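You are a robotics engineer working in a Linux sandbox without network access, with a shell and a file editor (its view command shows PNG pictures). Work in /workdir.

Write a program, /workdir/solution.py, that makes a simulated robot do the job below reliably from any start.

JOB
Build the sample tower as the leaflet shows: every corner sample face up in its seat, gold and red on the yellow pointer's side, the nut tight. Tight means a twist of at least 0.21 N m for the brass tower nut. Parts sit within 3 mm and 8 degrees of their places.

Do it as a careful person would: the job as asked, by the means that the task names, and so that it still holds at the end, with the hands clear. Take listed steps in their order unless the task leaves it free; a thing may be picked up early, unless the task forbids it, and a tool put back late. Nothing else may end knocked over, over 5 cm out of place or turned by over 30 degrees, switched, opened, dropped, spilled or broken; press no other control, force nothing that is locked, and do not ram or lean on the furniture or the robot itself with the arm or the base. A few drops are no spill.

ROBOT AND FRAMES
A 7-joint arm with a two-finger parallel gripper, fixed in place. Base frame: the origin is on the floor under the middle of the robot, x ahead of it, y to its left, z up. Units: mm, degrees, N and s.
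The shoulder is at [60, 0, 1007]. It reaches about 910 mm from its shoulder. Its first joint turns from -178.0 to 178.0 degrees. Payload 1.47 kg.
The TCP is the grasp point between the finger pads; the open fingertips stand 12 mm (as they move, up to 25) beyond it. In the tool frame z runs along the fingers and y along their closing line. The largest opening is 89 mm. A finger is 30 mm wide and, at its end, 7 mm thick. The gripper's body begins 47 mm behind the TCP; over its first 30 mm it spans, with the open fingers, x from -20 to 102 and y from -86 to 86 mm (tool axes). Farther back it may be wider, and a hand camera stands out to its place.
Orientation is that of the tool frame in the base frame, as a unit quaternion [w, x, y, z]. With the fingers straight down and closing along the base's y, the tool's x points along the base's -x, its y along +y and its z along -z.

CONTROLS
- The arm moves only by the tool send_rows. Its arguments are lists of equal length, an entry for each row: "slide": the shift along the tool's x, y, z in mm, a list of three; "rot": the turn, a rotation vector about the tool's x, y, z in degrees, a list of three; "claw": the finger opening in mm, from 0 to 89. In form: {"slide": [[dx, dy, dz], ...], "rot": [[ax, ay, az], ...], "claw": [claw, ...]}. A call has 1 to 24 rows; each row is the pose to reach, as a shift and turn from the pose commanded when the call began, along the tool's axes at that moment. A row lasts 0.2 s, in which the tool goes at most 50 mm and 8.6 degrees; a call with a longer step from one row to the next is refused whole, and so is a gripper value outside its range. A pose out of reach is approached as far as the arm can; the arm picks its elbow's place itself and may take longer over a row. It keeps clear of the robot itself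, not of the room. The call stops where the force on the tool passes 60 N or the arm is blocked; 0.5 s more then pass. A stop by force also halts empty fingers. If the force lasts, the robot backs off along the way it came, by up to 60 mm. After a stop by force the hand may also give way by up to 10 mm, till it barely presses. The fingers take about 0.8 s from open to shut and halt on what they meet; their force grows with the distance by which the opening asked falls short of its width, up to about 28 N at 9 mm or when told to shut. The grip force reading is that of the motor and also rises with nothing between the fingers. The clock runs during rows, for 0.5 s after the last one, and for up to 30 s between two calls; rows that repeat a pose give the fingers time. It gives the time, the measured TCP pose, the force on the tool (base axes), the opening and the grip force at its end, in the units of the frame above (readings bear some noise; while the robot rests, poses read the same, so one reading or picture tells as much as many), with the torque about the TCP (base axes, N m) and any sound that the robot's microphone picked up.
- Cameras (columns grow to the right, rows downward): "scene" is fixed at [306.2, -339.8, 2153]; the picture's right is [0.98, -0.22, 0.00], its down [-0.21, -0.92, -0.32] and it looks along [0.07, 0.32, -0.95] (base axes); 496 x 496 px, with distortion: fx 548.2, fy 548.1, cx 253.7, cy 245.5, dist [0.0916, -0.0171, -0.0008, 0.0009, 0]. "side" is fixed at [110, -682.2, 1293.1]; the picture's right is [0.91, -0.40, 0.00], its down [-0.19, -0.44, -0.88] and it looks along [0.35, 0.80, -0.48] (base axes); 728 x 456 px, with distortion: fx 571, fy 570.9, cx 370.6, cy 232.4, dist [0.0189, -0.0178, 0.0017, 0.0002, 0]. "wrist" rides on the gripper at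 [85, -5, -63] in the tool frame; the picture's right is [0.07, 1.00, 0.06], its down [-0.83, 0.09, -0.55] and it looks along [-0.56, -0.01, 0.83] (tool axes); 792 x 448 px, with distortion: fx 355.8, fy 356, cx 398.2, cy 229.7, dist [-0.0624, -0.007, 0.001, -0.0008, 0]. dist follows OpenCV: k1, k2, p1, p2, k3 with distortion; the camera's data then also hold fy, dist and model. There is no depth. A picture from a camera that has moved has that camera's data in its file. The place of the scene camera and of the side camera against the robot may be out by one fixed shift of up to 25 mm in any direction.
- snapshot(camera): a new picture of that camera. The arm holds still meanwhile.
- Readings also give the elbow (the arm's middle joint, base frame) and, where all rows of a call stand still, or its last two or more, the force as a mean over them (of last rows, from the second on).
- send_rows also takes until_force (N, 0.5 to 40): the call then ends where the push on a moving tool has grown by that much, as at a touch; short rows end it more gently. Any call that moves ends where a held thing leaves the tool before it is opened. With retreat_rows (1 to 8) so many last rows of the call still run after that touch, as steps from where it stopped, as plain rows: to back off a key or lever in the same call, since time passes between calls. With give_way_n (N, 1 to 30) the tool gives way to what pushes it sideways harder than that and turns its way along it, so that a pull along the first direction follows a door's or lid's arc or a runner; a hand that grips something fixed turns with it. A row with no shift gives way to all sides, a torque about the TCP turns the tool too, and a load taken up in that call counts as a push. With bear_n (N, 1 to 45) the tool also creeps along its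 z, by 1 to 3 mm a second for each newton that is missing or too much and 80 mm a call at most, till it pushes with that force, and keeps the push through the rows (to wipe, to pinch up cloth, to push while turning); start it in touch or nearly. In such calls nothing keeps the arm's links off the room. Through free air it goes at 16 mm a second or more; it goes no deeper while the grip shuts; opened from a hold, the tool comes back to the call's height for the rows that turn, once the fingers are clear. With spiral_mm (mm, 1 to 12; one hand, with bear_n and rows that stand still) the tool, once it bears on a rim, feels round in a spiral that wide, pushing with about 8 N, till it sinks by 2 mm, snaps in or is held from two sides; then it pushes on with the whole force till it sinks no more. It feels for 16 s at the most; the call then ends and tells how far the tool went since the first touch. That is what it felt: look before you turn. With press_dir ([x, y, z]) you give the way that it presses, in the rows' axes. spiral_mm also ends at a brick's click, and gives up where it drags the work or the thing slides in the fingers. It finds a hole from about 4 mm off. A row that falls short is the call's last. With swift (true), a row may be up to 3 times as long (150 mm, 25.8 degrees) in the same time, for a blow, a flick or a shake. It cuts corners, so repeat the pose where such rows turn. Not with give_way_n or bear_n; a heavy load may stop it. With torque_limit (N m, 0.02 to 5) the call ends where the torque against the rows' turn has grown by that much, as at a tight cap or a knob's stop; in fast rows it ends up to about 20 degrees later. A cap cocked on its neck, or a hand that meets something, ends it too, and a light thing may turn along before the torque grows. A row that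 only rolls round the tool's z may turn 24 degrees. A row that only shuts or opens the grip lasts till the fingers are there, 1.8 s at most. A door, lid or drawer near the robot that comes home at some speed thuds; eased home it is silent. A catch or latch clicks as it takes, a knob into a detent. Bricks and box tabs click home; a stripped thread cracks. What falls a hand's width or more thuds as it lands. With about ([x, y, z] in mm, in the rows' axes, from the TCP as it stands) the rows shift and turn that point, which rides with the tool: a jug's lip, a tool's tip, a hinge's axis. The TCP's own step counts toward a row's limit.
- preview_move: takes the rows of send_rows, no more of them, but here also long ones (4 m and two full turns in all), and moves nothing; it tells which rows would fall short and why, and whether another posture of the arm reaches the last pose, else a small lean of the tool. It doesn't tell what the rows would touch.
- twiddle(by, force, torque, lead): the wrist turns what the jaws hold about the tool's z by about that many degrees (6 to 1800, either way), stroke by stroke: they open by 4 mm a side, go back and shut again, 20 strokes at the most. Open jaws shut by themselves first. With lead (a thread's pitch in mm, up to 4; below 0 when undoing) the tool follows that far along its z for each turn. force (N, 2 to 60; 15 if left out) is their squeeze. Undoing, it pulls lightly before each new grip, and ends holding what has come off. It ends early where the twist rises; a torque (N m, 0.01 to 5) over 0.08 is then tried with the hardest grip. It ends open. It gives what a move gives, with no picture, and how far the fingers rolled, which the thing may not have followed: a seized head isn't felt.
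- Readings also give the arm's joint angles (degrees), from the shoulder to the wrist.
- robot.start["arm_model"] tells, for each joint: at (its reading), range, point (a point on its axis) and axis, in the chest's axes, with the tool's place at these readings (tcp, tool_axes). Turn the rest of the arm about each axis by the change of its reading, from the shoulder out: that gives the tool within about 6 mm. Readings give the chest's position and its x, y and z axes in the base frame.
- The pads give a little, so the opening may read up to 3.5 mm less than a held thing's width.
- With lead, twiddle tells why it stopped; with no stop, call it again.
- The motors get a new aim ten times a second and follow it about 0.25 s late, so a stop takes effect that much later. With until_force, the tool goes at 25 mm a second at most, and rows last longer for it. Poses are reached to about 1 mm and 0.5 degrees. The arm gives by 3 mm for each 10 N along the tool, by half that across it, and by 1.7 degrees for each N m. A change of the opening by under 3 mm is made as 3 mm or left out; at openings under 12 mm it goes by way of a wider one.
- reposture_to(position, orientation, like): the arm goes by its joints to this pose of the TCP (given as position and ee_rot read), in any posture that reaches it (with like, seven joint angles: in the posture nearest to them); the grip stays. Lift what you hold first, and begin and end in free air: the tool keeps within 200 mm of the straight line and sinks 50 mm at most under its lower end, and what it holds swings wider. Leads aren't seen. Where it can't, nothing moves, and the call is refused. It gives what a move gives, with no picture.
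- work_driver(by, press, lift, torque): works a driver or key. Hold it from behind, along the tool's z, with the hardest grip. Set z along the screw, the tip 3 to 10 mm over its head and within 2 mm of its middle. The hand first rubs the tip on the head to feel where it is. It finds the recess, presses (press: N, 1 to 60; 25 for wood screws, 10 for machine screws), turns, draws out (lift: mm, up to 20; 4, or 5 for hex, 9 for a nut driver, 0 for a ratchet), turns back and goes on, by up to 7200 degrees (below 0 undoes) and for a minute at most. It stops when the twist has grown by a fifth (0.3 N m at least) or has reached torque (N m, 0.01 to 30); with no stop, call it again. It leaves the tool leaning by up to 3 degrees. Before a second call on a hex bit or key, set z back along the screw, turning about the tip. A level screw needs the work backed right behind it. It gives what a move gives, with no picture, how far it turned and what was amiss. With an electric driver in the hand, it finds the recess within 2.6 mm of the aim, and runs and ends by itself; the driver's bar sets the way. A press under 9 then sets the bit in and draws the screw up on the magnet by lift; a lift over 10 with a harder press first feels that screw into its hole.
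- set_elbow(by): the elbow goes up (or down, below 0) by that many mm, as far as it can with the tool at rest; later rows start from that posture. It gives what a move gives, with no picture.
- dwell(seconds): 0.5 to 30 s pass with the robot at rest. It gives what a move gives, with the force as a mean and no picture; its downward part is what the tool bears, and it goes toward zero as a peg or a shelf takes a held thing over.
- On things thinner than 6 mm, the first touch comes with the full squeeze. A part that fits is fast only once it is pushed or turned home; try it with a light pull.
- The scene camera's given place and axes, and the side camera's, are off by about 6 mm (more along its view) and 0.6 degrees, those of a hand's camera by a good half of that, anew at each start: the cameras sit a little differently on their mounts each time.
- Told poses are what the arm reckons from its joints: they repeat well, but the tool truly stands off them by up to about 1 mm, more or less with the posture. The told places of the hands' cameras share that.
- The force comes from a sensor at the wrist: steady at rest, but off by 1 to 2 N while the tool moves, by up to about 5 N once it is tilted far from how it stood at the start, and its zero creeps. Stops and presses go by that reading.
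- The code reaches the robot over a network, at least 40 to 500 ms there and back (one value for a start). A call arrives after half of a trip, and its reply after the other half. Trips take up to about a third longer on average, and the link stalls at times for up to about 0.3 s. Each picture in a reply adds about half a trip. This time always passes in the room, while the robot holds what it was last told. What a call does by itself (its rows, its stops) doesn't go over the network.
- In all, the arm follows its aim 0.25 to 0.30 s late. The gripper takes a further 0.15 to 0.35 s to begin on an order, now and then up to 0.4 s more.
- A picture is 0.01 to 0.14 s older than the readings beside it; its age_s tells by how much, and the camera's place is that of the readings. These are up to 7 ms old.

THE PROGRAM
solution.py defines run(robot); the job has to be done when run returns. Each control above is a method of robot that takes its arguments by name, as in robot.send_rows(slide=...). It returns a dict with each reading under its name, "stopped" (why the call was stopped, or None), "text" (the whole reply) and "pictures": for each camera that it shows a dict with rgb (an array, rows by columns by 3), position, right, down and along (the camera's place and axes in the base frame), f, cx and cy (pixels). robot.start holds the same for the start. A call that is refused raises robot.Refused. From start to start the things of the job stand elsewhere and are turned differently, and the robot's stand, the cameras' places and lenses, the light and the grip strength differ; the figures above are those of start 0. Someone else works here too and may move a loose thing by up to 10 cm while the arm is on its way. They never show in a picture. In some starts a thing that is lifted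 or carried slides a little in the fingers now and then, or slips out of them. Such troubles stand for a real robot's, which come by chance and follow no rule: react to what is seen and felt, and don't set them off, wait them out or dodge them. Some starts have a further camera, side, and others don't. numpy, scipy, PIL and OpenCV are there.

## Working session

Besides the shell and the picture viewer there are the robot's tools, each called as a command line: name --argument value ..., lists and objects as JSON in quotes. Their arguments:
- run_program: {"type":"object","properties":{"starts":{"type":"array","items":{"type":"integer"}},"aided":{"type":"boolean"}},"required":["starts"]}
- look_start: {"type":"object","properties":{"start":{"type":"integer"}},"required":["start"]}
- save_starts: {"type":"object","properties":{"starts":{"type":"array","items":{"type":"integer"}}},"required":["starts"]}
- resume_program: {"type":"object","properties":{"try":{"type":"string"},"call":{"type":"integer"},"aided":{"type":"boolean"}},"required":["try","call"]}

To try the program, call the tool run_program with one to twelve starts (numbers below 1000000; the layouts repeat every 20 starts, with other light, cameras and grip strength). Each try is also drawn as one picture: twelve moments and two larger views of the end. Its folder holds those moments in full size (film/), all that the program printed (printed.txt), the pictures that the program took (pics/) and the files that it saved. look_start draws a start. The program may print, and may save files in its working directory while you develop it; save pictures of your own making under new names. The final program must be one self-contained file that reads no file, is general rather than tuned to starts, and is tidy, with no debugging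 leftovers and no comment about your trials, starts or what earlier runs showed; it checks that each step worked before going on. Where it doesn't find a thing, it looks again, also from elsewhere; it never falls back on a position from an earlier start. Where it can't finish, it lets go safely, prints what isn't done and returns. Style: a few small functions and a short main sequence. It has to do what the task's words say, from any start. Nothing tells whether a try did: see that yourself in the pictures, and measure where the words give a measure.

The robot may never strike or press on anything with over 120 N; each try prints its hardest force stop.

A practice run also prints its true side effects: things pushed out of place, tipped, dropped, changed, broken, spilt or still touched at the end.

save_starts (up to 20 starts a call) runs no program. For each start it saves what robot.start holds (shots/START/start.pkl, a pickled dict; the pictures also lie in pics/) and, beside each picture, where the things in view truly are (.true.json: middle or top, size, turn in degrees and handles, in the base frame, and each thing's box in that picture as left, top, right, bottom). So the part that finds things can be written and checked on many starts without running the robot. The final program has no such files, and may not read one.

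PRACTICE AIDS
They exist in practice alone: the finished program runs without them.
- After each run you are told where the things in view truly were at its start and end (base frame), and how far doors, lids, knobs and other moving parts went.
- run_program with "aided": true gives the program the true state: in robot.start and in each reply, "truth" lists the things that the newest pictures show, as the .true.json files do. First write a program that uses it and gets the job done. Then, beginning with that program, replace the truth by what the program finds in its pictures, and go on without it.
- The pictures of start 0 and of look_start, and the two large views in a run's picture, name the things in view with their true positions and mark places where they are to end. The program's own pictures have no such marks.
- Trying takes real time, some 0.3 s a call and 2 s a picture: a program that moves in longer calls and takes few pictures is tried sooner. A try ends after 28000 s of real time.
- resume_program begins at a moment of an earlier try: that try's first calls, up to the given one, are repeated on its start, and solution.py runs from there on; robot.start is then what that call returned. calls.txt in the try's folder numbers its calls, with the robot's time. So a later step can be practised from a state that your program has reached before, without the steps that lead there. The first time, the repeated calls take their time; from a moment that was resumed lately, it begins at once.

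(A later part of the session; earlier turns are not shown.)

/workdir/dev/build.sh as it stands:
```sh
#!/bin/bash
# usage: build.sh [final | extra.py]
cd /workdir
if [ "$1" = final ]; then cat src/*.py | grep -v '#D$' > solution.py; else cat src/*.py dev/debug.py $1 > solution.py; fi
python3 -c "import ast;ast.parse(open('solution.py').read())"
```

```bash
cd /workdir && cat src/f_arm.py
```

```text
# ---------------------------------------------------------------- the arm

WRIST = 247.0          # from the TCP back to the wrist
WRIST_OFFSET = 76.0    # from there across to the forearm's end
REACH = 645.0          # from the shoulder to the forearm's end
ASTRAY = 14.0          # the most by which a long move may miss


def split(pose):
    """A tool pose's heading, and its lean as a rotation vector in the heading's axes."""
    lean = swing(Z, -pose[:3, 2])
    heading = bearing((turn(-lean) @ pose)[:3, 0])
    return heading, apply(turn(-Z * heading), lean)


def between(a, b, share):
    pose = a @ turn(rotvec(inv(a) @ b) * share)
    pose[:3, 3] += (b - a)[:3, 3] * share
    return pose


def line(start, end, step=40.0):
    distance, angle = apart(start, end)
    count = int(max(distance / step, angle / 7.2)) + 1
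    return [between(start, end, k / count) for k in range(1, count + 1)]


class Arm:
    """The robot, commanded by poses in the base frame."""

    def __init__(self, robot):
        self.robot = robot
        self.model = {key: np.array(value) for key, value in robot.start["arm_model"].items()}
        self.chest = np.array(robot.start["chest position"])
        self.shoulder = self.chest + self.model["point"][0]
        self.mount_error = np.zeros(6)
        self.claw = min(89.0, robot.start["gripper_width"])
        self.note(robot.start)
        self.mount = inv(self.pose) @ self.look().told

    def note(self, reply):
        w, *v = reply["ee_rot"]
        self.pose = shift(*reply["position"]) @ turn(unit(np.array(v)) * 2 * np.degrees(np.arctan2(np.linalg.norm(v), w)))
        self.force, self.torque = np.array(reply["ft_force"]), np.array(reply["torque"])
        self.opening, self.joints, self.reply = reply["gripper_width"], np.array(reply["joint angles"]), reply
        return reply

    def order(self, control, **arguments):
        try:
            return self.note(getattr(self.robot, control)(**arguments))
        except self.robot.Refused as refusal:
            raise Trouble(f"the robot refused a move ({refusal})") from None

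    def look(self):
        picture = self.robot.snapshot(camera="wrist")["pictures"]["wrist"]
        return View(picture, self.pose, self.opening, self.mount_error)

    def forward(self, joints):
        """The tool's pose, and the joints' axes and places, at these joint angles."""
        pose, axes, points = shift(*self.chest), [], []
        for axis, point, angle in zip(self.model["axis"], self.model["point"], joints - self.model["at"]):
            axes.append(pose[:3, :3] @ axis)
            points.append(apply(pose, point))
            pose = pose @ shift(*point) @ turn(axis * angle) @ shift(*-point)
        pose = pose @ shift(*self.model["tcp"])
        pose[:3, :3] = pose[:3, :3] @ self.model["tool_axes"].T
        return pose, np.array(axes), np.array(points)

    def stretch(self, pose):
        x, y, z = apply(inv(pose), self.shoulder)
        return np.hypot(z + WRIST, np.hypot(x, y) - WRIST_OFFSET)

    def drawn_in(self, pose):
        """The pose, brought nearer at the same height if it is beyond easy reach."""
        inward = unit((self.shoulder - apply(pose, -WRIST * Z)) * (1, 1, 0))
        return shift(*inward * 1.2 * max(0, self.stretch(pose) - REACH + 10)) @ pose

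    def solve(self, pose, joints, free):
        """Joint angles that reach the pose with the least change of the free joints, or None."""
        joints = np.array(joints, float)
        for _ in range(30):
            at, axes, points = self.forward(joints)
            miss = np.r_[(pose - at)[:3, 3] / 300, np.radians(rotvec(pose @ inv(at)))]
            if np.abs(miss).max() < 2e-3:
                return wrap(joints)
            rates = np.c_[np.cross(axes, at[:3, 3] - points) / 300, axes][free]
            step = np.degrees(rates @ np.linalg.solve(rates.T @ rates + 1e-4 * np.eye(6), miss))
            joints[free] += step * min(1, 25 / np.abs(step).max())
        return None

    def posture(self, pose):
        """Joint angles that reach the pose with the elbow straight up, or None."""
        if not 170 < self.stretch(pose) < REACH:
            return None
        azimuth, _, _, heading = self.polar(pose)[:4]
        return self.solve(pose, [azimuth, 15, 0, 95, 0, 70, -heading], [0, 1, 3, 4, 5, 6])

    def forearm_room(self, joints, points):
        """How far the forearm's line passes from the highest of the points."""
        forearm = np.linspace(*self.forward(joints)[2][[3, 5]], 12)
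        return np.linalg.norm(forearm - points[points[:, 2].argmax()], axis=1).min() if len(points) else np.inf

    def upright_for(self, poses, obstacles):
        """Through how many of the poses the arm can go before its elbow swings too far aside."""
        joints = self.joints
        for count, pose in enumerate(poses):
            joints, upright = self.solve(pose, joints, slice(7)), self.posture(pose)
            if joints is None:
                return count
            if upright is not None and np.abs(joints - upright)[:3].max() > np.clip(self.forearm_room(joints, obstacles) - 85, 12, 40):
                return count
        return len(poses)

    def polar(self, pose):
        """A pose as the wrist's azimuth and radius, the TCP's height, heading against azimuth, and lean."""
        wrist = apply(pose, -WRIST * Z) - self.shoulder
        heading, lean = split(pose)
        return np.r_[bearing(wrist), np.hypot(*wrist[:2]), pose[2, 3], wrap(heading - bearing(wrist)), lean]

    def unpolar(self, polar):
        azimuth, radius, height, heading = polar[:4]
        pose = shift(*self.shoulder) @ turn(Z * azimuth) @ shift(radius) @ turn(Z * heading) @ turn(polar[4:])
        pose = pose @ FINGERS_DOWN @ shift(z=WRIST)
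        pose[2, 3] = height
        return pose

    def arc(self, start, end, turned_by=1.0):
        """Rows that swing round the shoulder, keep the last joint in range and have turned by that share of the way."""
        def poses(shares):
            return [self.unpolar(a + (b - a) * np.r_[[s] * 3, [min(1, s / turned_by)] * 4]) for s in shares]

        a, b = self.polar(start), self.polar(end)
        for polar, joints in ((a, self.joints), (b, self.posture(end))):
            if joints is not None:
                polar[3] = wrap(polar[3] + joints[6]) - joints[6]
        shares = np.linspace(0, 1, 21)
        rows = np.cumsum([0] + [max(np.divide(apart(*pair), (40, 7))) for pair in itertools.pairwise(poses(shares))])
        return poses(np.interp(np.linspace(0, rows[-1], int(rows[-1]) + 2)[1:], rows, shares))

    def follow(self, poses, claw=None, **options):
        self.claw = self.claw if claw is None else float(claw)
        while True:
            poses = line(self.pose, poses[0], 48) + poses[1:]
            rows = [inv(self.pose) @ pose for pose in poses[:24]]
            reply = self.order("send_rows", slide=[row[:3, 3].tolist() for row in rows],
                               rot=[rotvec(row).tolist() for row in rows], claw=[self.claw] * len(rows), **options)
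            if reply["stopped"] or len(poses) <= 24 or max(apart(self.pose, poses[23])) > ASTRAY:
                return reply
            poses = poses[24:]

    def move(self, end, claw=None, step=40.0, **options):
        return self.follow(line(self.pose, end, step), claw, **options)

    def straighten(self):
        """Brings the elbow back on top, in steps so small that the tool hardly stirs."""
        upright, position, orientation = self.posture(self.pose), self.reply["position"], self.reply["ee_rot"]
        if upright is not None and abs(upright - self.joints)[6] < 150:
            for joints in np.linspace(self.joints, upright, 2 + int(np.abs(upright - self.joints)[:3].max() / 21))[1:]:
                self.order("reposture_to", position=position, orientation=orientation, like=joints.tolist())
```

```bash
cd /workdir && cat src/g_plan.py src/h_bench.py
```

```text
# ---------------------------------------------------------------- choosing grasps

LEANS = {"sleeve": [35], "tier": [35], "sample": [0], "header": [0, -20, 20], "nut": [0]}   # 35 lets the rod pass the gripper
REGRASP_LEANS = [quarter + lean for quarter in range(0, 360, 90) for lean in (0, 25, 40, 50, 65)]

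# hold is the hand in the part's frame; way lists its shifts from there: one before the grip, the others after it
Grasp = collections.namedtuple("Grasp", "cost start hold width way goal", defaults=[None] * 5)


def hand_boxes(opening):
    """Fingers, body, cable box, camera and wrist."""
    return np.array(finger_boxes(opening) + [
        ((-22, -52, -77), (22, 52, -47)), ((-36, -52, -150), (36, 52, -77)), ((-56, -21, -128), (0, 21, -89)),
        ((0, -26, -125), (102, 26, -70)), ((0, -26, -125), (115, 26, -84)), ((-55, -55, -300), (55, 55, -150))])


def clearance(hand, boxes, points):
    """The least distance from the points to the boxes that ride on the hand; below zero inside."""
    local = apply(inv(hand), points)
    local = local[((local > boxes[:, 0].min(0) - 30) & (local < boxes[:, 1].max(0) + 30)).all(1), None]
    out = np.maximum(boxes[:, 0] - local, local - boxes[:, 1])
    return (np.linalg.norm(out.clip(0), axis=-1) + out.max(-1).clip(None, 0)).min(initial=30.0)


def lowest(hand, boxes):
    return hand[2, 3] + (boxes * hand[2, :3]).min(1).sum(1).min()


def grips(kind):
    """Where a part can be held: (frame between the pads, its y along their closing line; width; cost)."""
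    if kind.form == "sample":
        length, width, _ = np.array(SAMPLES[kind.size]) * kind.scale
        side, inner = (length - width) / 2, length / 2 - width - 18.5
        ways = [(shift(inner, side, 8.5), 0, width, 1.5), (shift(side, inner, 8.5), 90, width, 1.5),
                (shift(0, side, 8.5), 270, length, 0), (shift(side, 0, 8.5), 180, length, 0)]
    else:
        heights, width, step = {"tier": ([16], 2 * HUB, 90), "header": ([17], 20.7, 180),
                                "sleeve": ([12.5, 17], 24.6, 15), "nut": ([8], 29.6, 15)}[kind.form]
        ways = [(shift(z=height * kind.scale), angle, width * kind.scale, cost)
                for cost, height in enumerate(heights) for angle in range(0, 180, step)]
    if kind.form == "sleeve":
        ways.append((shift(z=kind.height / 2) @ turn(Y * -90), 90, kind.height, 0))
    if kind.form == "header":
        ways.append((shift(z=kind.height / 2), 90, 68 * kind.scale, 2))
    flips = {0: 0, 180: 1.2 * (kind.form == "sample")}          # a held sample is measured best with its free leg toward the camera
    return [(frame @ turn(Z * (angle + flip)), width, cost + flips[flip]) for frame, angle, width, cost in ways for flip in flips]


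def deepest(aims, floors, width):
    """The shift from the pads' aim to the TCP that takes a part deepest, the fingertips above the floors."""
    def depth(aside):
        return min([9] + [(aim[2, 3] - floor - 16 * abs(aim[2, 0]) - aside * aim[2, 0]) / -aim[2, 2]
                          for aim, floor in zip(aims, floors)])

    aside = max((0, 3, -3, 6, -6, 8, -8), key=lambda aside: depth(aside) - 0.055 * aside ** 2)
    return shift(-aside, 0, depth(aside) - fingertip(width)), depth(aside)


class Planner:
    """Rates poses of the hand among obstacles; the lower the cost the better."""

    def __init__(self, bench, without=None):
        self.arm, self.obstacles, self.clutter = bench.arm, bench.obstacles(without), bench.clutter
        self.level, self.roofs, self.known = bench.table.level, bench.tower[2:3], {}

    def room(self, hand, opening):
        boxes = hand_boxes(opening)
        return clearance(hand, boxes, self.obstacles[self.obstacles[:, 2] > lowest(hand, boxes) - 0.8])

    def cost(self, hand, opening):
        key = (hand.round(2) + 0.0).tobytes(), opening
            self.known[key] = self.rate(hand, opening)

    def rate(self, hand, opening):
        joints = self.arm.posture(hand)
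        if joints is None or abs(joints[6]) > 170 or abs(joints[4]) > 110 or joints[5] < 10 or joints[3] < 35:
            return np.inf
        over_rod = self.arm.forearm_room(joints, self.obstacles)
        return (np.interp(self.room(hand, opening), (-20, -2, 0, 2, 6, 15), (200, 30, 5, 1.5, 0.2, 0))
                + np.interp(clearance(hand, hand_boxes(opening), self.clutter), (-50, 0, 15, 30), (40, 4, 0.5, 0))
                + 30 * ramp(over_rod, 108, 70) ** 2 + 2 * ramp(abs(joints[6]), 110, 170) ** 2
                + 2 * ramp(joints[5], 20, 10) + ramp(joints[3], 135, 170) + ramp(joints[3], 50, 35))

    def finger_floor(self, kind, pose):
        """How low the fingertips may go beside a part."""
        bottom = apply(pose, kind.blob.corners)[:, 2].min()
        if kind.form == "tier":
            return pose[2, 3] + PLATE * kind.scale + 1.8
        return bottom + (FENCE_TOP * kind.scale + 1 if kind.form == "sample" and bottom > self.level + 25 else 2.5)

    def outward(self, part):
        """The level shift that brings a part out from under the tower's lowest tier, or None."""
        for roof in self.roofs:
            away, box = unit((part.middle - roof.middle) * (1, 1, 0)), roof.kind.box - [Z * 30, Z * 10]
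            for distance in range(0, 100, 10):
                if clearance(roof.pose, box, part.points + distance * away) > 8:
                    return distance * away if distance else None
        return None

    def takes(self, part, goal, leans):
        """The ways to pick a part up that can leave it in the goal's attitude, with these leans of the hand against it."""
        kind, slant, found = part.kind, 0.1 + np.radians(apart(part.pose, levelled(part).pose)[1]), []
        outward, floors = self.outward(part), {max(self.finger_floor(kind, part.pose), least) for least in (0, self.level)}
        goal_floor = self.finger_floor(kind, goal) - 7 * (kind.form in ("nut", "header"))          # too low to be set right down when turned
        for twin, (frame, width, cost), lean, floor in itertools.product(kind.twins, grips(kind), leans, floors):
            start, aim = part.pose @ twin, frame @ turn(Y * lean) @ FINGERS_DOWN
            aims = start @ aim, goal @ aim
            if all(at[2, 2] < -0.5 and at[2, 0] > -0.69 and abs(at[2, 1]) < slant for at in aims):
                back, depth = deepest(aims, (floor, goal_floor), width)
                if depth > -2 and clearance(aim @ back, hand_boxes(width + 2), kind.blob.points) > 0:
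                    slope = aims[0][:3, 2] / aims[0][2, 2]
                    way = [38 * Z] * 2 if outward is None else [38 * slope, 11 * slope, 11 * slope + outward]
                    cost += 8 * ramp(depth, 2, -2) + 0.3 * (lean != leans[0]) + self.passage(aims[0] @ back, width + 6, way)
                    found.append(Grasp(cost, start, aim @ back, width, way))
        return sorted((take for take in found if take.cost < 40), key=lambda take: take.cost)

    def passage(self, hand, opening, way):
        return max(self.cost(shift(*step) @ hand, opening) for step in [0 * Z] + way)

    def best(self, takes, goals, drop):
        """The best of these ways to bring a part down on one of the goals from so far above it."""
        best = Grasp(np.inf)
        for take, goal in itertools.product(takes, goals):
            if take.cost < best.cost:
                roll = self.arm.polar(goal @ take.hold)[3] - self.arm.polar(take.start @ take.hold)[3]
                cost = take.cost + self.passage(goal @ take.hold, take.width + 4, [drop * Z]) + 0.002 * abs(roll)
                best = take._replace(cost=cost, goal=goal) if cost < best.cost else best
        return best


# ---------------------------------------------------------------- the bench: what stands where

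LOOKOUTS = ((78, 500), (55, 640), (45, 440), (25, 620), (15, 420), (-5, 600), (-15, 440), (-45, 420))   # azimuth, radius
SIDES = ((-60, 0, 0), (60, 0, 0), (0, 0, 0), (-110, 0, 0), (110, 0, 0),                                 # heading, lean, squint
         (0, -15, 23), (0, -15, -23), (0, -30, 23), (0, -30, -23))
MORE_SIDES = ((-155, 0, 0), (155, 0, 0), (-85, 15, 0), (85, 15, 0), (-135, 15, 0), (135, 15, 0))


def top_floor(tower):
    """The top tier and what is on it."""
    tiers = [k for k, thing in enumerate(tower) if thing.kind.form == "tier"]
    return tower[tiers[-1]:] if tiers else []


def tower_move(tower, views, spread, start=np.eye(4), screens=()):
    """How the tower has moved from where it is believed to be, and how well that fits the views."""
    tower = [Thing(thing.kind, start @ thing.pose) for thing in tower]
    move, support = refit_together(tower[:1] + top_floor(tower), views, spread, shift(*tower[0].pose[:3, 3]), tower + list(screens))
    return move @ start, support


class Bench:
    """The arm, the loose parts, the tower so far, and the part in the hand (posed in the tool's frame)."""

    def __init__(self, robot):
        self.arm, self.table, self.kit = Arm(robot), None, make_kit(1.015)
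        self.loose, self.doubtful, self.tower, self.lost_at = [], [], [], []
        self.held, self.grasp, self.setbacks, self.tight = None, None, 0, False
        self.clutter = self.ledge = np.zeros((0, 3))

    @property
    def needed(self):
        return [self.kit[name] for name in STEPS[len(self.tower[1:]):]]

    def obstacles(self, without=None):
        return np.vstack([thing.points for thing in self.loose + self.tower if thing is not without] + [self.ledge])

    # ---- moving about

    def route(self, goal, opening):
        """Poses that lead over a goal, clear of the parts and the rod; a held part stays low till it nears the tower."""
        def safe_height(pose):
            for height in np.arange(0, 300, 15) + (min(pose[2, 3], low) if self.held else pose[2, 3]):
                hand = arm.drawn_in(raised(pose, height - pose[2, 3]))
                if clearance(hand, boxes, obstacles) > 19 and clearance(hand, boxes, self.clutter) > leeway:
                    break
            return height

        arm, obstacles, boxes = self.arm, self.obstacles()[::3], hand_boxes(opening)
        if self.held:
            boxes = np.r_[boxes, [(self.held.points.min(0), self.held.points.max(0))]]
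        if self.tower and not (self.held and self.held.kind.form == "sample"):
            berth = np.mgrid[-100:101:25, -100:101:25, 15:191:25].reshape(3, -1).T * self.tower[0].kind.scale
            obstacles = np.r_[obstacles, apply(self.tower[0].pose, berth[np.hypot(*berth.T[:2]) < 105])]
        low = min(arm.pose[2, 3], goal[2, 3])
        leeway = min(15, *(clearance(pose, boxes, self.clutter) for pose in (arm.pose, goal))) - 10
        poses = [arm.pose] + arm.arc(arm.pose, goal, 0.6 if self.held else 1.0)
        heights = ndimage.maximum_filter1d([safe_height(pose) for pose in poses], 3)
        heights[[0, -1]] = np.maximum(heights[[0, -1]], (arm.pose[2, 3], goal[2, 3]))
        if self.held:
            near = [np.linalg.norm((pose - self.tower[0].pose)[:2, 3]) < 190 for pose in poses]
            heights[near] = heights[near].max(initial=0)
        heights = np.minimum(np.maximum.accumulate(heights), np.maximum.accumulate(heights[::-1])[::-1])
        if self.held: say('  route', (heights - heights[0]).round().astype(int), heights[0] - arm.pose[2, 3], leeway)  #D
        return [arm.drawn_in(raised(pose, height - pose[2, 3])) for pose, height in zip(poses, heights)]

    def travel(self, goal, claw=None):
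        """Goes over to a pose, keeping the elbow up, and comes down on it gently."""
        arm, way, obstacles = self.arm, self.route(goal, max(self.arm.opening, claw or 0)), self.obstacles()
        while way:
            count = max(1, arm.upright_for(way + [goal], obstacles))
            leg, way = way[:count], way[count:]
            stopped = arm.follow([row for a, b in itertools.pairwise([arm.pose] + leg) for row in line(a, b, 45)], claw)["stopped"]
            if stopped or max(apart(arm.pose, leg[-1])) > ASTRAY:
                raise Trouble(f"the arm did not get where it should ({stopped})")
            if count == len(leg):
                arm.straighten()
        if max(apart(arm.pose, goal)) > 3:
            stopped = arm.follow(leg[-1:] + line(leg[-1], goal), until_force=10)["stopped"]
        if stopped or max(apart(arm.pose, goal)) > 5:
            raise Trouble(f"the arm did not come down where it should ({stopped})")

    def go_to_lookout(self, azimuth, radius):
        self.travel(hand_at(self.arm.shoulder + apply(turn(Z * azimuth), (radius, 0, 78)), azimuth, -30), 89)

    def stand_back(self):
        self.go_to_lookout(bearing(self.arm.pose[:3, 3] - self.arm.shoulder), 400)

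    # ---- looking

    def overview(self, offset=0):
        """Views of the whole table from high up."""
        views = []
        for azimuth, radius in LOOKOUTS:
            self.go_to_lookout(azimuth + offset, radius + 4 * offset)
            views.append(self.arm.look())
        return views

    def viewpoints(self, point, sides, distance):
        """Free poses from which the camera faces a point, each as near to that distance as may be."""
        planner, poses = Planner(self), []
        for heading, lean, squint in sides:
            hand = hand_at((0, 0, 0), heading + bearing(point - self.arm.shoulder), lean)
            gaze = hand @ self.arm.mount @ turn(Y * squint)
            tries = (shift(*point - apply(gaze, Z * (distance + extra))) @ hand for extra in (0, 40, 80, 130))
            poses += itertools.islice((p for p in tries if planner.cost(p, 89) < 1.5 and planner.room(p, 89) > 25), 1)
        return poses

    def look_from(self, poses):
        views, poses = [], sorted(poses, key=lambda pose: self.arm.polar(pose)[3] * np.sign(self.arm.joints[6]))
        for pose in poses:
            self.travel(pose, 89)
            views.append(self.arm.look())
        return views

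    def views_of(self, point, count=2, distance=210):
        """Looks at a point from near by, and from sides as different as can be reached."""
        def hidden(pose):
            eye, ring = (pose @ self.arm.mount)[:3, 3], point + np.c_[circle(20, 8), [8] * 8]
            return np.mean(np.any([thing.hides(eye, ring) for thing in self.tower if thing.kind.size], 0))

        def merit(poses):
            rays = [(pose @ self.arm.mount)[:3, 3] - point for pose in poses]
            angle = min(np.linalg.norm(swing(*pair)) for pair in itertools.combinations(rays, 2))
            flaws = sum(0.1 * np.linalg.norm(ray) + 25 * (unit(ray)[2] > 0.97) for ray in rays)
            return min(angle, 45) - flaws - 60 * sum(map(hidden, poses))

        poses = self.viewpoints(point, SIDES, distance)
        if sum(hidden(pose) < 0.3 for pose in poses) < count:
            poses += self.viewpoints(point, MORE_SIDES, distance)
        return self.look_from(max(itertools.combinations(poses, count), key=merit, default=poses))

    def tops(self, views, level=None):
        return [TopView(view, self.table, level) for view in views]

    def survey(self):
        """Finds the table, the foot and the parts, and calibrates the camera and the kit's size on a tier."""
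        arm, views = self.arm, []
        for offset in (0, 10, -10):
            views += self.overview(offset)
            self.table = Table(views, arm.shoulder)
            tiers = find_things(self.tops(views), [self.kit[size + " tier"] for size in SIZES])
            if len(tiers) > 1:
                self.table.learn(views, tiers)
                foot = max((top.foot_guess(self.kit["foot"]) for top in self.tops(views)), key=lambda guess: guess.score)
                if foot.score > 0.2:
                    break
        else:
            raise Trouble("the foot and the tiers were not found")
        self.loose, self.tower = tiers, [foot]
        self.clutter = self.table.clutter(self.tops(views), tiers + [foot])
        self.calibrate(min(tiers, key=lambda tier: abs(np.linalg.norm((tier.middle - arm.shoulder)[:2]) - 450)), views)
        foot, *tiers = [refit(Thing(self.kit[t.kind.name], t.pose), views, (4, 4, 4, 0, 0, 3)) for t in [foot] + tiers]
        tops = self.tops(views)
        samples = find_things(tops[::-1], [kind for kind in self.needed if kind.form == "sample"], tiers + [foot])
        parts = find_things(tops, [kind for kind in self.needed if not kind.size], samples + tiers + [foot])
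        self.loose, self.tower = tiers + parts + samples, [foot]
        self.clutter = self.table.clutter(tops, self.loose + self.tower)
        self.table.learn_mats([tiers + parts, samples], foot)
        say('found', len(self.loose), [(t.kind.name, round(float(t.score), 2)) for t in self.loose if t.score < .74], keep('survey', views, self.loose))  #D

    def calibrate(self, tier, far_views):
        views = [view for view in far_views if view.shows(tier.points).mean() > 0.7]
        poses = self.viewpoints(tier.middle, ((-120, 0, 0), (120, 0, 0), (0, -30, 20)), 250)
        poses += self.viewpoints(tier.middle, ((-90, -30, 0), (-60, 0, 0), (0, 0, -15), (60, 0, 0), (90, 20, 0)), 185)
        close = self.look_from(poses)
        error, seen, scale = self_calibrate(tier, views + close)
        say("cal", len(close), error, "%.3f" % scale, seen.score, 'f', close[0].focal[0], self.arm.mount[:3, 3], keep("cal", close, [seen]))  #D
        self.arm.mount_error[:], self.kit, self.table.level = error, make_kit(scale), seen.pose[2, 3]
        self.scale = scale  #D

    def update(self, tops, lost):
        self.loose = find_things(tops, self.needed, self.tower + self.doubtful, self.loose, lost)

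    def inspect(self, point, lost=None):
        """Looks closely round a point, on the table or on the top tier, and brings the map up to date there."""
        views, floor = self.views_of(point), top_floor(self.tower)
        if floor and point[2] > floor[0].pose[2, 3]:
            tops, kind = self.tops(views, floor[0].pose[2, 3] + PLATE), self.needed[0]
            there = [thing for thing in self.loose if coincide(thing, floor[0], 0.3)]
            found = [thing for thing in find_things(tops, [kind], floor[1:], there, lost) if coincide(thing, floor[0], 0.3)]
            self.loose = found + [thing for thing in self.loose if thing not in there]
        else:
            tops, grid = self.tops(views), level_grid(point[:2] - 90, 60, 3.0, self.table.level - 1)
            self.update(tops, lost)
            votes = sum((top.sample(top.uncovered(self.loose) * (0.3 - top.masks["table"]), grid) for top in tops), np.zeros((60, 60)))
            self.ledge = grid[ndimage.binary_opening(votes > 0, iterations=2)]          # a mat stands above the bare top
        say(' inspect', point, len(self.loose), '/', len(self.needed), keep('inspect', views, self.loose))  #D

    def measure(self, kind):
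        """Looks closely at the likeliest part of this kind on the map; returns it if it is there."""
        for _ in range(3):
            guess = max((t for t in self.loose if t.kind is kind), key=lambda t: t.score - 0.001 * tilt(t.pose), default=None)
            if guess is None:
                break
            self.inspect(guess.middle, kind if tilt(guess.pose) > 45 else None)
            self.loose = [thing for thing in self.loose if thing is not guess]
            for thing in self.loose:
                if thing.kind is kind and np.linalg.norm(thing.middle - guess.middle) < 40:
                    say('! weak ' * bool(thing.score < .7) + kind.name, 'at', thing.pose[:3, 3], 'tilt', tilt(thing.pose), thing.score)  #D
                    return thing
            say('! not there', kind.name, guess.middle)  #D
        return None

    def search(self, kind):
        """Looks for a part where it was lost, then all over the table and round the tower; yields after each look."""
        while self.lost_at:
            point = self.lost_at.pop(0)
            if sum(thing.kind is kind and thing.score > 0.7 for thing in self.loose) < self.needed.count(kind):
                self.inspect(point, kind)
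        yield
        for offset in (-5, 5):
            say('! overview for', kind.name)  #D
            yield self.update(self.tops(self.overview(offset)), kind)
            for tier in top_floor(self.tower)[:1]:
                yield self.inspect(tier.middle + 6 * offset * Y, kind)
            for angle in range(0, 360, 120):
                yield self.inspect(apply(self.tower[0].pose @ turn(Z * (angle + 6 * offset)), (130, 0, 10)), kind)

    def locate(self, kind):
        """Finds a loose part of this kind; takes one that fits poorly only if there is no better."""
        self.doubtful = []
        for _ in self.search(kind):
            part = self.measure(kind)
            if part and part.score > 0.7:
                return part
            if part:
                self.loose.remove(part)
                self.doubtful.append(part)
        self.loose, self.doubtful = self.loose + self.doubtful, []
        part = self.measure(kind)
        if not part:
            raise Trouble(f"the {kind.name} was not found")
        return part

    def measure_tower(self, count=2, newcomers=()):
        """Measures the tower, with or without these parts, searching for it if it has been moved; returns the views."""
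        def best(views, spread, starts):
            moves = [tower_move(tower, views, spread, start) for tower in towers for start in starts]
            return max(moves, key=lambda move: move[1])

        towers = [self.tower + list(newcomers)] + [self.tower] * len(newcomers)
        for attempt in range(4):
            foot, top = towers[0][0].pose, towers[0][-1].pose
            views = self.views_of(apply(foot, Z * max(110, (top - foot)[2, 3])), count, 230 + 40 * attempt)
            move, support = best(views, (2, 2, 0.5 if towers[0][1:] else 2, 0, 0, 1.5), [np.eye(4)])
            supports = [best([view], (0.7, 0.7, 0.5, 0, 0, 0.3), [move])[1] for view in views]
            say('  tower', six(inv(foot) @ move @ foot), *supports, keep('tower', views, [Thing(t.kind, move @ t.pose) for t in self.tower[:1] + top_floor(towers[0])]))  #D
            if min(supports) < 0.5:
                starts = [shift(x, y) for x in range(-100, 101, 20) for y in range(-100, 101, 20) if np.hypot(x, y) < 115]
                move, support = best(views[-1:], (8, 8, 0, 0, 0, 8), starts)
                say('! tower search', six(inv(foot) @ move @ foot), support)  #D
            for thing in towers[0] if support > 0.4 else ():
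                thing.pose = move @ thing.pose
            if min(supports) >= 0.5:
                return views
        raise Trouble("the tower was not found")
```

```bash
cd /workdir && cat src/i_task.py
```

```text
# ---------------------------------------------------------------- picking up and putting down

def pick(bench, part, grasp):
    arm, (way_in, *way_out) = bench.arm, grasp.way
    room = Planner(bench, part).room(grasp.start @ grasp.hold, grasp.width + 6)
    bench.travel(shift(*way_in) @ grasp.start @ grasp.hold, min(89, grasp.width + np.clip(3 + room, 6, 14)))
    others = [thing for thing in bench.loose + bench.tower if 0 < np.linalg.norm(thing.middle - part.middle) < 150]
    view = arm.look()
    seen = refit(Thing(part.kind, grasp.start), [view], (0.8, 0.8, 0.4, 0, 0, 0.8), screens=others)
    say('  pre', six(inv(grasp.start @ grasp.hold) @ seen.pose @ grasp.hold), seen.score, 'room', room, keep('pre', [view], [seen]))  #D
    if seen.score < max(0.62 - 0.09 * bench.setbacks, 0.44) or apart(seen.pose, grasp.start)[0] > 4:
        raise Trouble(f"the {part.kind.name} is no longer where it was")
    hand = seen.pose @ grasp.hold
    reply = arm.move(hand, until_force=5)
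    say('  down', reply['stopped'], six(inv(hand) @ arm.pose), arm.joints.round())  #D
    if apart(arm.pose, hand)[0] > 3:
        raise Trouble(f"the fingers met something beside the {part.kind.name}")
    arm.follow([arm.pose if reply["stopped"] else hand] * 3, 0)
    if abs(arm.opening - grasp.width) > 4:
        raise Trouble(f"the fingers did not close on the {part.kind.name}")
    bench.loose.remove(part)
    bench.held = Thing(part.kind, inv(arm.pose) @ seen.pose)
    bench.grasp = grasp._replace(hold=inv(bench.held.pose))
    for pose in [shift(*step) @ arm.pose for step in way_out]:
        if arm.move(pose, step=13)["stopped"] or not holding(bench):
            raise Trouble(f"the {part.kind.name} was not lifted")


def holding(bench):
    return bench.held is not None and bench.arm.opening > bench.grasp.width - 5


def in_hand(bench, view):
    """Measures how the held part sits in the fingers, and returns it as it stands in the room."""
    arm, kind = bench.arm, bench.held.kind
    part = Thing(kind, arm.pose @ inv(bench.grasp.hold))
    frame = shift(*apply(arm.pose, Z * fingertip(arm.opening))) @ turn(Z * split(arm.pose)[0])
    spread = np.array((0.8, 0.6, 3, 0.7, 2, 0.7) if kind.period else (0.2, 0.6, 3, 0.3, 0.5, 0))
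    seen = refit(part, [view], spread, frame)
    if seen.score < 0.65:
        wide = refit(refit(part, [view], (2, 0.6, 4, 1, 8, 1), frame), [view], spread, frame)
        seen = wide if wide.score > seen.score + 0.2 else seen
    d = six(inv(frame) @ seen.pose @ inv(part.pose) @ frame)  #D
    say('! slid ' + kind.name if np.abs(d).max() > 2.5 else '  inhand', d, seen.score, arm.opening, keep('inhand', [view], [seen]))  #D
    if not holding(bench) or seen.score < 0.4:
        raise Trouble(f"the {kind.name} does not sit in the fingers")
    bench.held.pose = inv(arm.pose) @ seen.pose
    return seen


def lower(bench, goal, past, force=5):
    """Takes the held part straight toward a pose and a little past it, till it touches; returns the way left."""
    reply = bench.arm.move(raised(goal, -past) @ inv(bench.held.pose), until_force=force)
    say('  lower', bool(reply['stopped']), six(inv(goal) @ bench.arm.pose @ bench.held.pose), bench.arm.force)  #D
    if not holding(bench):
        raise Trouble(f"the {bench.held.kind.name} slipped out")
    return (bench.arm.pose @ bench.held.pose - goal)[2, 3]


def feel_for_hole(arm, width):
    p = arm.pose  #D
    reply = arm.follow([arm.pose] * 2, bear_n=8, spiral_mm=width, press_dir=(-arm.pose[2, :3]).tolist())
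    say('! spiral', reply['stopped'], (arm.pose - p)[:3, 3], arm.force)  #D


def release(bench, gap, aside=0.0):
    """Eases the grip, opens it by a gap while the hand steps aside along the closing line, and withdraws."""
    arm = bench.arm
    hand, width = arm.pose, max(arm.opening, bench.grasp.width)
    arm.follow([hand] * 3, width)
    arm.follow([hand @ shift(y=aside)] * 4, min(89, width + gap))
    bench.held = None
    arm.move(raised(arm.pose, 15) @ shift(z=-25), step=12)


def put_down(bench, pose):
    """Sets the held part down on the table."""
    kind = bench.held.kind
    bench.travel(raised(pose, 30) @ inv(bench.held.pose))
    lower(bench, pose, 10)
    bench.loose.append(Thing(kind, bench.arm.pose @ bench.held.pose, 0.8))
    release(bench, 8)


def plan(bench, planner, part):
    """The best grasp that takes a part straight to the tower."""
    goals = places(bench, part.kind)
    drop = 40 if part.kind.form == "sample" else (above_rod(bench, goals[0], 32) - goals[0])[2, 3]
    return planner.best(planner.takes(part, goals[0], LEANS[part.kind.form]), goals, drop)


def free_poses(bench, part, rest):
    """Poses in which a part could rest so on the table, clear of all else; the handiest first."""
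    kind, (attitude, period) = part.kind, rest
    standing = np.vstack([thing.points for thing in bench.loose + bench.tower if thing is not part] + [bench.clutter])[::2]
    spots = bench.table.flat_spots(kind.radius, bench.tower[0].pose[2, 3])
    spots = spots[cKDTree(standing[:, :2]).query(spots[:, :2])[0] > max(0.7 * kind.radius + 8, min(kind.radius + 30, 70))]
    way = np.abs(np.linalg.norm((spots - bench.arm.shoulder)[:, :2], axis=1) - 500) + 0.3 * np.linalg.norm(spots - part.middle, axis=1)
    for spot in spots[np.argsort(way + 80 * (spots[:, 2] != bench.table.level))[:60]]:
        for angle in range(0, period or 1, 15 if kind.form == "tier" else 45):
            pose = shift(*spot) @ turn(Z * angle) @ attitude
            if clearance(pose, kind.box, standing * (1, 1, 0) + Z * spot[2]) > 7:
                yield pose


def plan_regrasp(bench, planner, part):
    """A grasp that sets a part down where, or how, it can be taken better; its cost includes the step after."""
    def onward(moved):
        cost = plan(bench, planner, moved).cost
        for attitude, _ in moved.kind.rests:
            if cost > 10 and 45 < tilt(moved.pose) - tilt(attitude) < 135:
                poses = [shift(*moved.middle[:2], bench.table.level) @ turn(Z * angle) @ attitude for angle in range(0, 360, 45)]
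                cost = min(cost, tilt(moved.pose) / 9 + planner.best(planner.takes(moved, poses[0], REGRASP_LEANS), poses, 30).cost)
        return cost

    best = Grasp(np.inf)
    for rest in part.kind.rests if tilt(part.pose) > 45 else part.kind.rests[:1]:
        takes, least = planner.takes(part, rest[0], REGRASP_LEANS)[:20], tilt(rest[0]) / 9
        for tried, pose in enumerate(free_poses(bench, part, rest) if takes else ()):
            grasp = planner.best(takes, [pose], 30)
            if grasp.cost + least < best.cost:
                best = min(best, grasp._replace(cost=grasp.cost + onward(Thing(part.kind, pose))), key=lambda way: way.cost)
            if best.cost < takes[0].cost + least + 1.5 + 0.2 * tried:
                break
    return best


def move_tower_aside(bench, part):
    """Slides the tower clear of a part that has fallen beside it, easing its weight by the rod."""
    arm, foot, planner = bench.arm, bench.tower[0], Planner(bench)
    away, others = (foot.middle - part.middle) * (1, 1, 0), [thing.points for thing in bench.loose if thing is not part]
    standing = cKDTree(np.vstack(others + [bench.clutter, arm.shoulder])[:, :2])
    steps = [np.r_[way, 0] for radius in range(30, 131, 20) for way in circle(radius) if way @ away[:2] > -10 * radius]
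    steps = [step for step in steps if bench.table.covers(foot.points + step, bench.table.lane).all()
             and standing.query((foot.middle + step)[:2])[0] > 125]
    height = max([ROD_SHOULDER * foot.kind.scale - 18] + [(t.pose - foot.pose)[2, 3] + t.kind.height + 2 for t in bench.tower[1:]])
    hands = [foot.pose @ hand_at(Z * (height + fingertip(10)), angle) for angle in range(0, 360, 90)]

    def cost(way):
        step, hand = way
        return (planner.passage(hand, 30, [30 * Z, step, step + 30 * Z]) + 2 * abs(unit(step) @ hand[:3, 0])
                + 0.1 * max(0, 190 - np.linalg.norm(away + step)) + 0.1 * max(80, abs(arm.polar(shift(*step) @ hand)[1] - 500)))

    if not steps:
        raise Trouble(f"there is no room to take the {part.kind.name}")
    step, hand = min(itertools.product(steps, hands), key=cost)
    say('! tower aside', step, cost((step, hand)), len(steps))  #D
    bench.travel(raised(hand, 30), 30)
    if arm.move(hand, until_force=5)["stopped"]:
        raise Trouble("the fingers met something beside the rod")
    arm.follow([hand] * 3, 0)
    arm.follow([shift(*share * step + 5 * Z) @ hand for share in np.linspace(0, 1, 20)] + [shift(*step) @ hand] * 3)
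    say('  carry', (arm.pose - hand)[:3, 3], arm.force, arm.torque, arm.opening)  #D
    arm.follow([arm.pose] * 3, 30)
    arm.move(raised(arm.pose, 50))
    for thing in bench.tower:
        thing.pose = shift(*step) @ thing.pose
    bench.measure_tower()


# ---------------------------------------------------------------- building

def seat(kind, tier_pose, foot):
    """Where a sample belongs on its tier."""
    quarters = round(bearing((inv(tier_pose) @ foot.pose)[:2, 0]) / 90)
    way_out = (TIERS[kind.size][0] - 3.37 - SAMPLES[kind.size][0] / 2) * kind.scale
    return tier_pose @ turn(Z * (90 * quarters + SEAT_TURNS[kind.colour])) @ shift(way_out, way_out, PLATE * kind.scale)


def places(bench, kind):
    """The equally good poses that a part may have on the tower."""
    foot = bench.tower[0]
    if kind.form == "sample":
        return [levelled(Thing(kind, seat(kind, top_floor(bench.tower)[0].pose, foot))).pose]
    height = FOOT_TOP * kind.scale + sum(t.kind.height for t in bench.tower[1:] if t.kind.form != "sample")
    return [foot.pose @ shift(z=height) @ turn(Z * angle) for angle in range(90, 450, kind.period or 15)]


def above_rod(bench, goal, gap):
    foot = bench.tower[0]
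    return raised(goal, foot.pose[2, 3] + foot.kind.height + gap - goal[2, 3])


def aim_at_rod(bench, goal):
    """Brings the held part just over the rod's top; returns its place on the tower as seen from there."""
    bench.travel(above_rod(bench, goal, 32) @ inv(bench.held.pose))
    view = bench.arm.look()
    part = in_hand(bench, view)
    if part.kind.form != "tier":          # a tier hides the tower
        move, support = tower_move(bench.tower, [view], (0.7, 0.7, 0.3, 0, 0, 0.2), screens=[part])
        say('  rod', (move @ goal - goal)[:3, 3], support, keep('rod', [view], bench.tower[:1] + top_floor(bench.tower)))  #D
        if support < 0.45:
            raise Trouble("the tower is no longer where it was")
        goal = move @ goal
    lower(bench, above_rod(bench, goal, 4), 0)
    return goal


def thread(bench):
    """Slides the held part down the rod and lets it go at the bottom."""
    arm, kind, goal = bench.arm, bench.held.kind, aim_at_rod(bench, bench.grasp.goal)
    for _ in range(4):
        left = lower(bench, goal, 2, 6)
        if left < 12 and (left > 2.5 or kind.form == "tier"):
            view = arm.look()
            part = in_hand(bench, view)
            left = (part.pose - goal)[2, 3]
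            rod = refit(bench.tower[0], [view], (1, 1, 0.3, 0, 0, 0.2), screens=[part] + bench.tower[1:])
            say('  on rod', rod.score, keep('onrod', [view], [rod]))  #D
            if kind.form == "tier" and rod.score < 0.3:
                raise Trouble(f"the {kind.name} missed the rod")
        if left < 2.5:
            release(bench, 10)
            return
        feel_for_hole(arm, 4)
    raise Trouble(f"the {kind.name} does not go down the rod")


def lay(bench):
    """Lowers the held sample into its seat, measured anew on the way down."""
    arm, kind, (tier, *placed) = bench.arm, bench.held.kind, top_floor(bench.tower)
    bench.travel(raised(bench.grasp.goal, 40) @ inv(bench.held.pose))
    for attempt in range(4):
        view = arm.look()
        seen = refit(tier, [view], (1, 1, 0.3, 0.4, 0.4, 1), screens=[in_hand(bench, view), bench.tower[0]] + placed)
        goal = seat(kind, seen.pose, bench.tower[0]) @ shift(-0.3, -0.3)          # the inner stop has the wider chamfer
        say('  tier', six(inv(bench.grasp.goal) @ goal), seen.score, keep('tier', [view], [seen]))  #D
        if seen.score < 0.5:
            raise Trouble("the tower is no longer where it was")
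        on_fence = FENCE_TOP * kind.scale + 1 - apply(inv(bench.held.pose), Z * fingertip(arm.opening))[2]
        if attempt and lower(bench, raised(goal, np.clip(on_fence, 0, 3)), 0.7) < 1.4 + 0.6 * attempt:
            release(bench, 3.6, np.sign((goal - seen.pose)[:3, 3] @ arm.pose[:3, 1]))      # away from the next sample
            return
        lower(bench, goal, -9)
    raise Trouble(f"the {kind.name} does not go into its seat")


def start_nut(bench):
    """Presses the held nut onto the stud and turns it, till a light pull shows that the thread has caught."""
    arm = bench.arm
    goal = min(places(bench, bench.held.kind), key=lambda pose: abs(arm.polar(pose @ bench.grasp.hold)[3] - 75))
    for attempt in range(3):
        lower(bench, aim_at_rod(bench, goal), -4)
        if attempt:
            feel_for_hole(arm, 3)
        arm.follow([arm.pose @ turn(Z * max(0, 15 * k)) for k in range(-5, 13)], bear_n=5)
        hand = arm.pose
        say('  started', hand[:3, 3], arm.force, arm.joints, arm.reply['stopped'])  #D
        arm.move(raised(hand, 14), step=1.5, until_force=9)
        say('  pull', (arm.pose - hand)[:3, 3], arm.force, arm.reply['stopped'])  #D
        if (arm.pose - hand)[2, 3] < 2.5:
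            return
    raise Trouble("the nut does not catch on its thread")


def run_down(arm):
    """Spins the nut down its thread with a light grip, till it stops at the first stroke."""
    for _ in range(7):
        reply = arm.order("twiddle", by=1800, force=8, torque=0.07, lead=PITCH)
        say('  twiddle', reply.get('fingers rolled'), reply['stopped'], arm.pose[:3, 3], arm.force)  #D
        if arm.opening < 20:
            break
        if reply["stopped"] and abs(reply["fingers rolled"]) < 60:
            return
    raise Trouble("the nut does not run down")


def twist(bench, steps, torque, push):
    """Turns the nut on in small steps while pressing the tower onto the table; tells whether it felt tight."""
    arm = bench.arm
    azimuth, _, _, heading = arm.polar(arm.pose)[:4]
    hand = hand_at(apply(places(bench, bench.kit["nut"])[0], Z * (4 + fingertip(bench.grasp.width))),
                   azimuth + np.clip(wrap(heading + arm.joints[6]) - arm.joints[6], -120, 120))
    arm.follow(arm.arc(arm.pose, raised(hand, 8)), 45)
    arm.move(hand)
    arm.follow([hand] * 4, 0)
    reply = arm.follow([arm.pose @ turn(Z * max(0, 2 * k)) for k in range(-3, steps + 1)], bear_n=push, torque_limit=torque)
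    say('  tighten', torque, push, reply['stopped'], six(inv(hand) @ arm.pose), arm.force, '%.2f' % arm.torque[2], arm.opening)  #D
    felt = ("torque" in (reply["stopped"] or "") or arm.torque[2] > TIGHT + 0.035) and abs(arm.opening - bench.grasp.width) < 4
    arm.follow([arm.pose] * 3, 45)
    arm.move(raised(arm.pose, 15))
    return felt


def screw(bench):
    """Puts the held nut on the stud, runs it down and twists it tight, pressing harder if the tower turns along."""
    arm, kind = bench.arm, bench.held.kind
    start_nut(bench)
    bench.held, felt, turned = None, 0, 0.0
    run_down(arm)
    arm.move(raised(arm.pose, 15))
    for _ in range(10):
        move, _ = tower_move(bench.tower, [arm.look()], (1.5, 1.5, 0.3, 0, 0, 5), screens=[Thing(kind, places(bench, kind)[0])])
        say('  turned', six(inv(bench.tower[0].pose) @ move @ bench.tower[0].pose), _)  #D
        for thing in bench.tower:
            thing.pose = move @ thing.pose
        turned += abs(rotvec(move)[2])
        if felt == 2 or turned > 20:
            break
        felt += twist(bench, 10 if turned < 2 else 5, TIGHT + 0.09 + 0.03 * felt, min(4.5 + turned, 12))
        bench.tight = felt > 0


def install(bench, kind):
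    """Takes a part to the tower, first setting it down afresh as often as that is needed."""
    for _ in range(6):
        part = bench.locate(kind)
        planner = Planner(bench, part)
        grasp = plan(bench, planner, part)
        detour = plan_regrasp(bench, planner, part) if grasp.cost > 7 else Grasp(np.inf)
        say('  plan', grasp.cost, grasp.width, detour.cost)  #D
        if grasp.cost < min(detour.cost + 4, 30):
            pick(bench, part, grasp)
            return {"sample": lay, "nut": screw}.get(kind.form, thread)(bench)
        beside = np.linalg.norm(part.middle - bench.tower[0].pose[:3, 3]) < 175 and part.middle[2] < bench.table.level + 30
        if detour.cost < (36 if beside else 50):
            say('! regrasp', kind.name, tilt(part.pose), tilt(detour.goal), detour.goal[:3, 3], detour.way[-1])  #D
            pick(bench, part, detour)
            put_down(bench, detour.goal)
        elif beside:
            move_tower_aside(bench, part)
        else:
            break
    raise Trouble(f"there is no way to take the {kind.name}")


def back_off(bench):
    """Puts back what the hand still holds, or else notes where it was lost, and withdraws."""
    arm = bench.arm
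    arm.order("dwell", seconds=1.0)
    if holding(bench):
        try:
            put_down(bench, shift(*bench.grasp.way[-1][:2]) @ bench.grasp.start)
        except Trouble:
            arm.order("dwell", seconds=1.0)
    if holding(bench):
        arm.move(raised(arm.pose, -300), until_force=4)
    if bench.held:
        below = np.r_[apply(arm.pose, bench.held.middle)[:2], bench.table.level]
        bench.held, bench.lost_at = None, [below] + [tier.middle for tier in top_floor(bench.tower)[:1]]
    arm.follow([arm.pose] * 3, min(89, arm.opening + 6))
    bench.stand_back()


def check(bench, kind, least):
    """Counts a part to the tower if it is seen in its place, with at least that share of its outline."""
    part = Thing(kind, places(bench, kind)[0])
    views = bench.measure_tower(newcomers=[part])
    if kind.form == "sample":
        tier, *placed = top_floor(bench.tower)
        tier.pose = refit(tier, views, (0.7, 0.7, 0.5, 1, 1, 1.5), screens=bench.tower[:1] + placed + [part]).pose
        part.pose = seat(kind, tier.pose, bench.tower[0])
        say('  tier on foot', six(inv(bench.tower[0].pose) @ tier.pose), 'colour', *[top.overlap(part, top.uncovered(placed))[0] for top in bench.tops(views, part.pose[2, 3])])  #D
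    seen = refit(part, views, (1.5, 1.5, 2, 2, 2, 2), screens=bench.tower)
    if kind.form == "sample" and (seen.pose - part.pose)[2, 3] < -1.5:          # misled by gloss: it cannot lie below its seat
        seen = refit(part, views, (1.5, 1.5, 0.3, 0.3, 0.3, 2), screens=bench.tower)
    say('  CHECK', six(inv(part.pose) @ seen.pose), seen.score, least, keep('check', views[:1], [seen]))  #D
    in_place = seen.score > least and kind.alike(part.pose, seen.pose, 2.5, 4.5)
    if in_place and kind.form == "sample":
        x, y, z = apply(inv(part.pose), seen.pose[:3, 3])
        colour = max(top.overlap(part, top.uncovered(placed))[0] for top in bench.tops(views, part.pose[2, 3]))
        in_place = colour > 0.25 and max(x, y) + z / 2 < 1.6 + 0.2 * bench.setbacks          # else it rides on the fence
    if in_place:
        bench.tower.append(seen)
    bench.lost_at = [] if in_place else bench.lost_at + [seen.middle]
    return in_place


def insist(step, *arguments):
    """Does a step, beginning it anew up to twice after a mishap."""
    for _ in range(2):
        try:
            return step(*arguments)
        except Trouble as trouble:
            print("Once more:", trouble)
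            say('! again', step.__name__)  #D
    return step(*arguments)


def add(bench, kind):
    """Adds a part to the tower, trying again after a mishap."""
    for attempt in range(7):
        bench.setbacks = attempt
        try:
            install(bench, kind)
            least = 0.5
        except Trouble as trouble:
            print(f"Trouble with the {kind.name}: {trouble}")
            say('!', bench.arm.reply['t'], kind.name, ':', str(trouble)[:70], bench.arm.pose[:3, 3].round(), bench.arm.opening)  #D
            insist(back_off, bench)
            least = 0.68
        if insist(check, bench, kind, least):
            return
        say('! not in place' * (least < .6))  #D
    raise Trouble(f"the {kind.name} could not be put in its place")


def run(robot):
    bench = Bench(robot)
    STATE['bench'] = bench  #D
    try:
        insist(bench.survey)
        insist(bench.measure_tower, 3)
        while bench.needed:
            add(bench, bench.needed[0])
        bench.stand_back()
    except Trouble as trouble:
        print("Stopped:", trouble)
        bench.arm.move(raised(bench.arm.pose, 40), min(89, bench.arm.opening + 6), until_force=10)
    undone = [kind.name for kind in bench.needed] + ["tightening the nut"] * (not bench.tight)
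    print("Not done: " + ", ".join(undone) if undone else "The tower is built and the nut is tight.")
```

```bash
cd /workdir && dev/build.sh && rm -rf /tmp/src_039 && cp -r src /tmp/src_039 && tail -35 solution.py | cut -c1-160
```

```text
        bench.arm.move(raised(bench.arm.pose, 40), min(89, bench.arm.opening + 6), until_force=10)
    undone = [kind.name for kind in bench.needed] + ["tightening the nut"] * (not bench.tight)
    print("Not done: " + ", ".join(undone) if undone else "The tower is built and the nut is tight.")
import pickle, time, traceback
np.set_printoptions(precision=1, suppress=True, linewidth=200)
LOG=[]; STATE={'n':0}; TEXTS=[]
def six(T): return np.r_[T[:3,3], rotvec(T)]
def say(*a): print(*[('%.2f'%x if isinstance(x,(float,np.floating)) else x[:45] if isinstance(x,str) and x.startswith('stopped') else x) for x in a],'@%d'%STATE
_vinit=View.__init__
def _vi(self,*a): _vinit(self,*a); self.call=STATE['n']
View.__init__=_vi
def keep(tag, views, things=()):
    for v in views: LOG.append((tag, v.__dict__|{'rgb':None}, [(t.kind.name,t.pose.copy()) for t in things]))
    return '#%d'%(len(LOG)-1)
class Spy:
    def __init__(s,r): s.r=r; s.start=r.start; s.Refused=r.Refused
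    def __getattr__(s,name):
        def f(**k):
            r=getattr(s.r,name)(**k); STATE['n']+=1
            if name!='snapshot': TEXTS.append('%d %s %s | %s'%(STATE['n'],name,{a:(len(b) if a=='claw' else b) for a,b in k.items() if a not in('slide','rot','p
            return r
        return f
_run=run
def run(robot):
    t0=time.time(); c0=time.process_time()
    try: _run(Spy(robot))
    finally:
        b=STATE.get('bench'); pickle.dump((LOG,getattr(b,'scale',1)),open('log.pkl','wb'))
        if hasattr(b,'table'): pickle.dump(b.table.__dict__,open('table.pkl','wb'))
        open('texts.txt','w').write('\n'.join(TEXTS))
        open('trace.txt','w').write('\n'.join(TRACE)); _print('wall %.0f cpu %.0f'%(time.time()-t0,time.process_time()-c0))
TRACE=[]; _print=print; SHOWN=[0]
def print(*a,**k):
    s=' '.join(map(str,a)); TRACE.append(s)
    if s[:1] in 'NS' and s or s[:3]=='The' or s[:1]=='!' and not s.startswith(('! slid','! spiral')) and SHOWN[0]<8: _print(s[:130]); SHOWN[0]+=1
```

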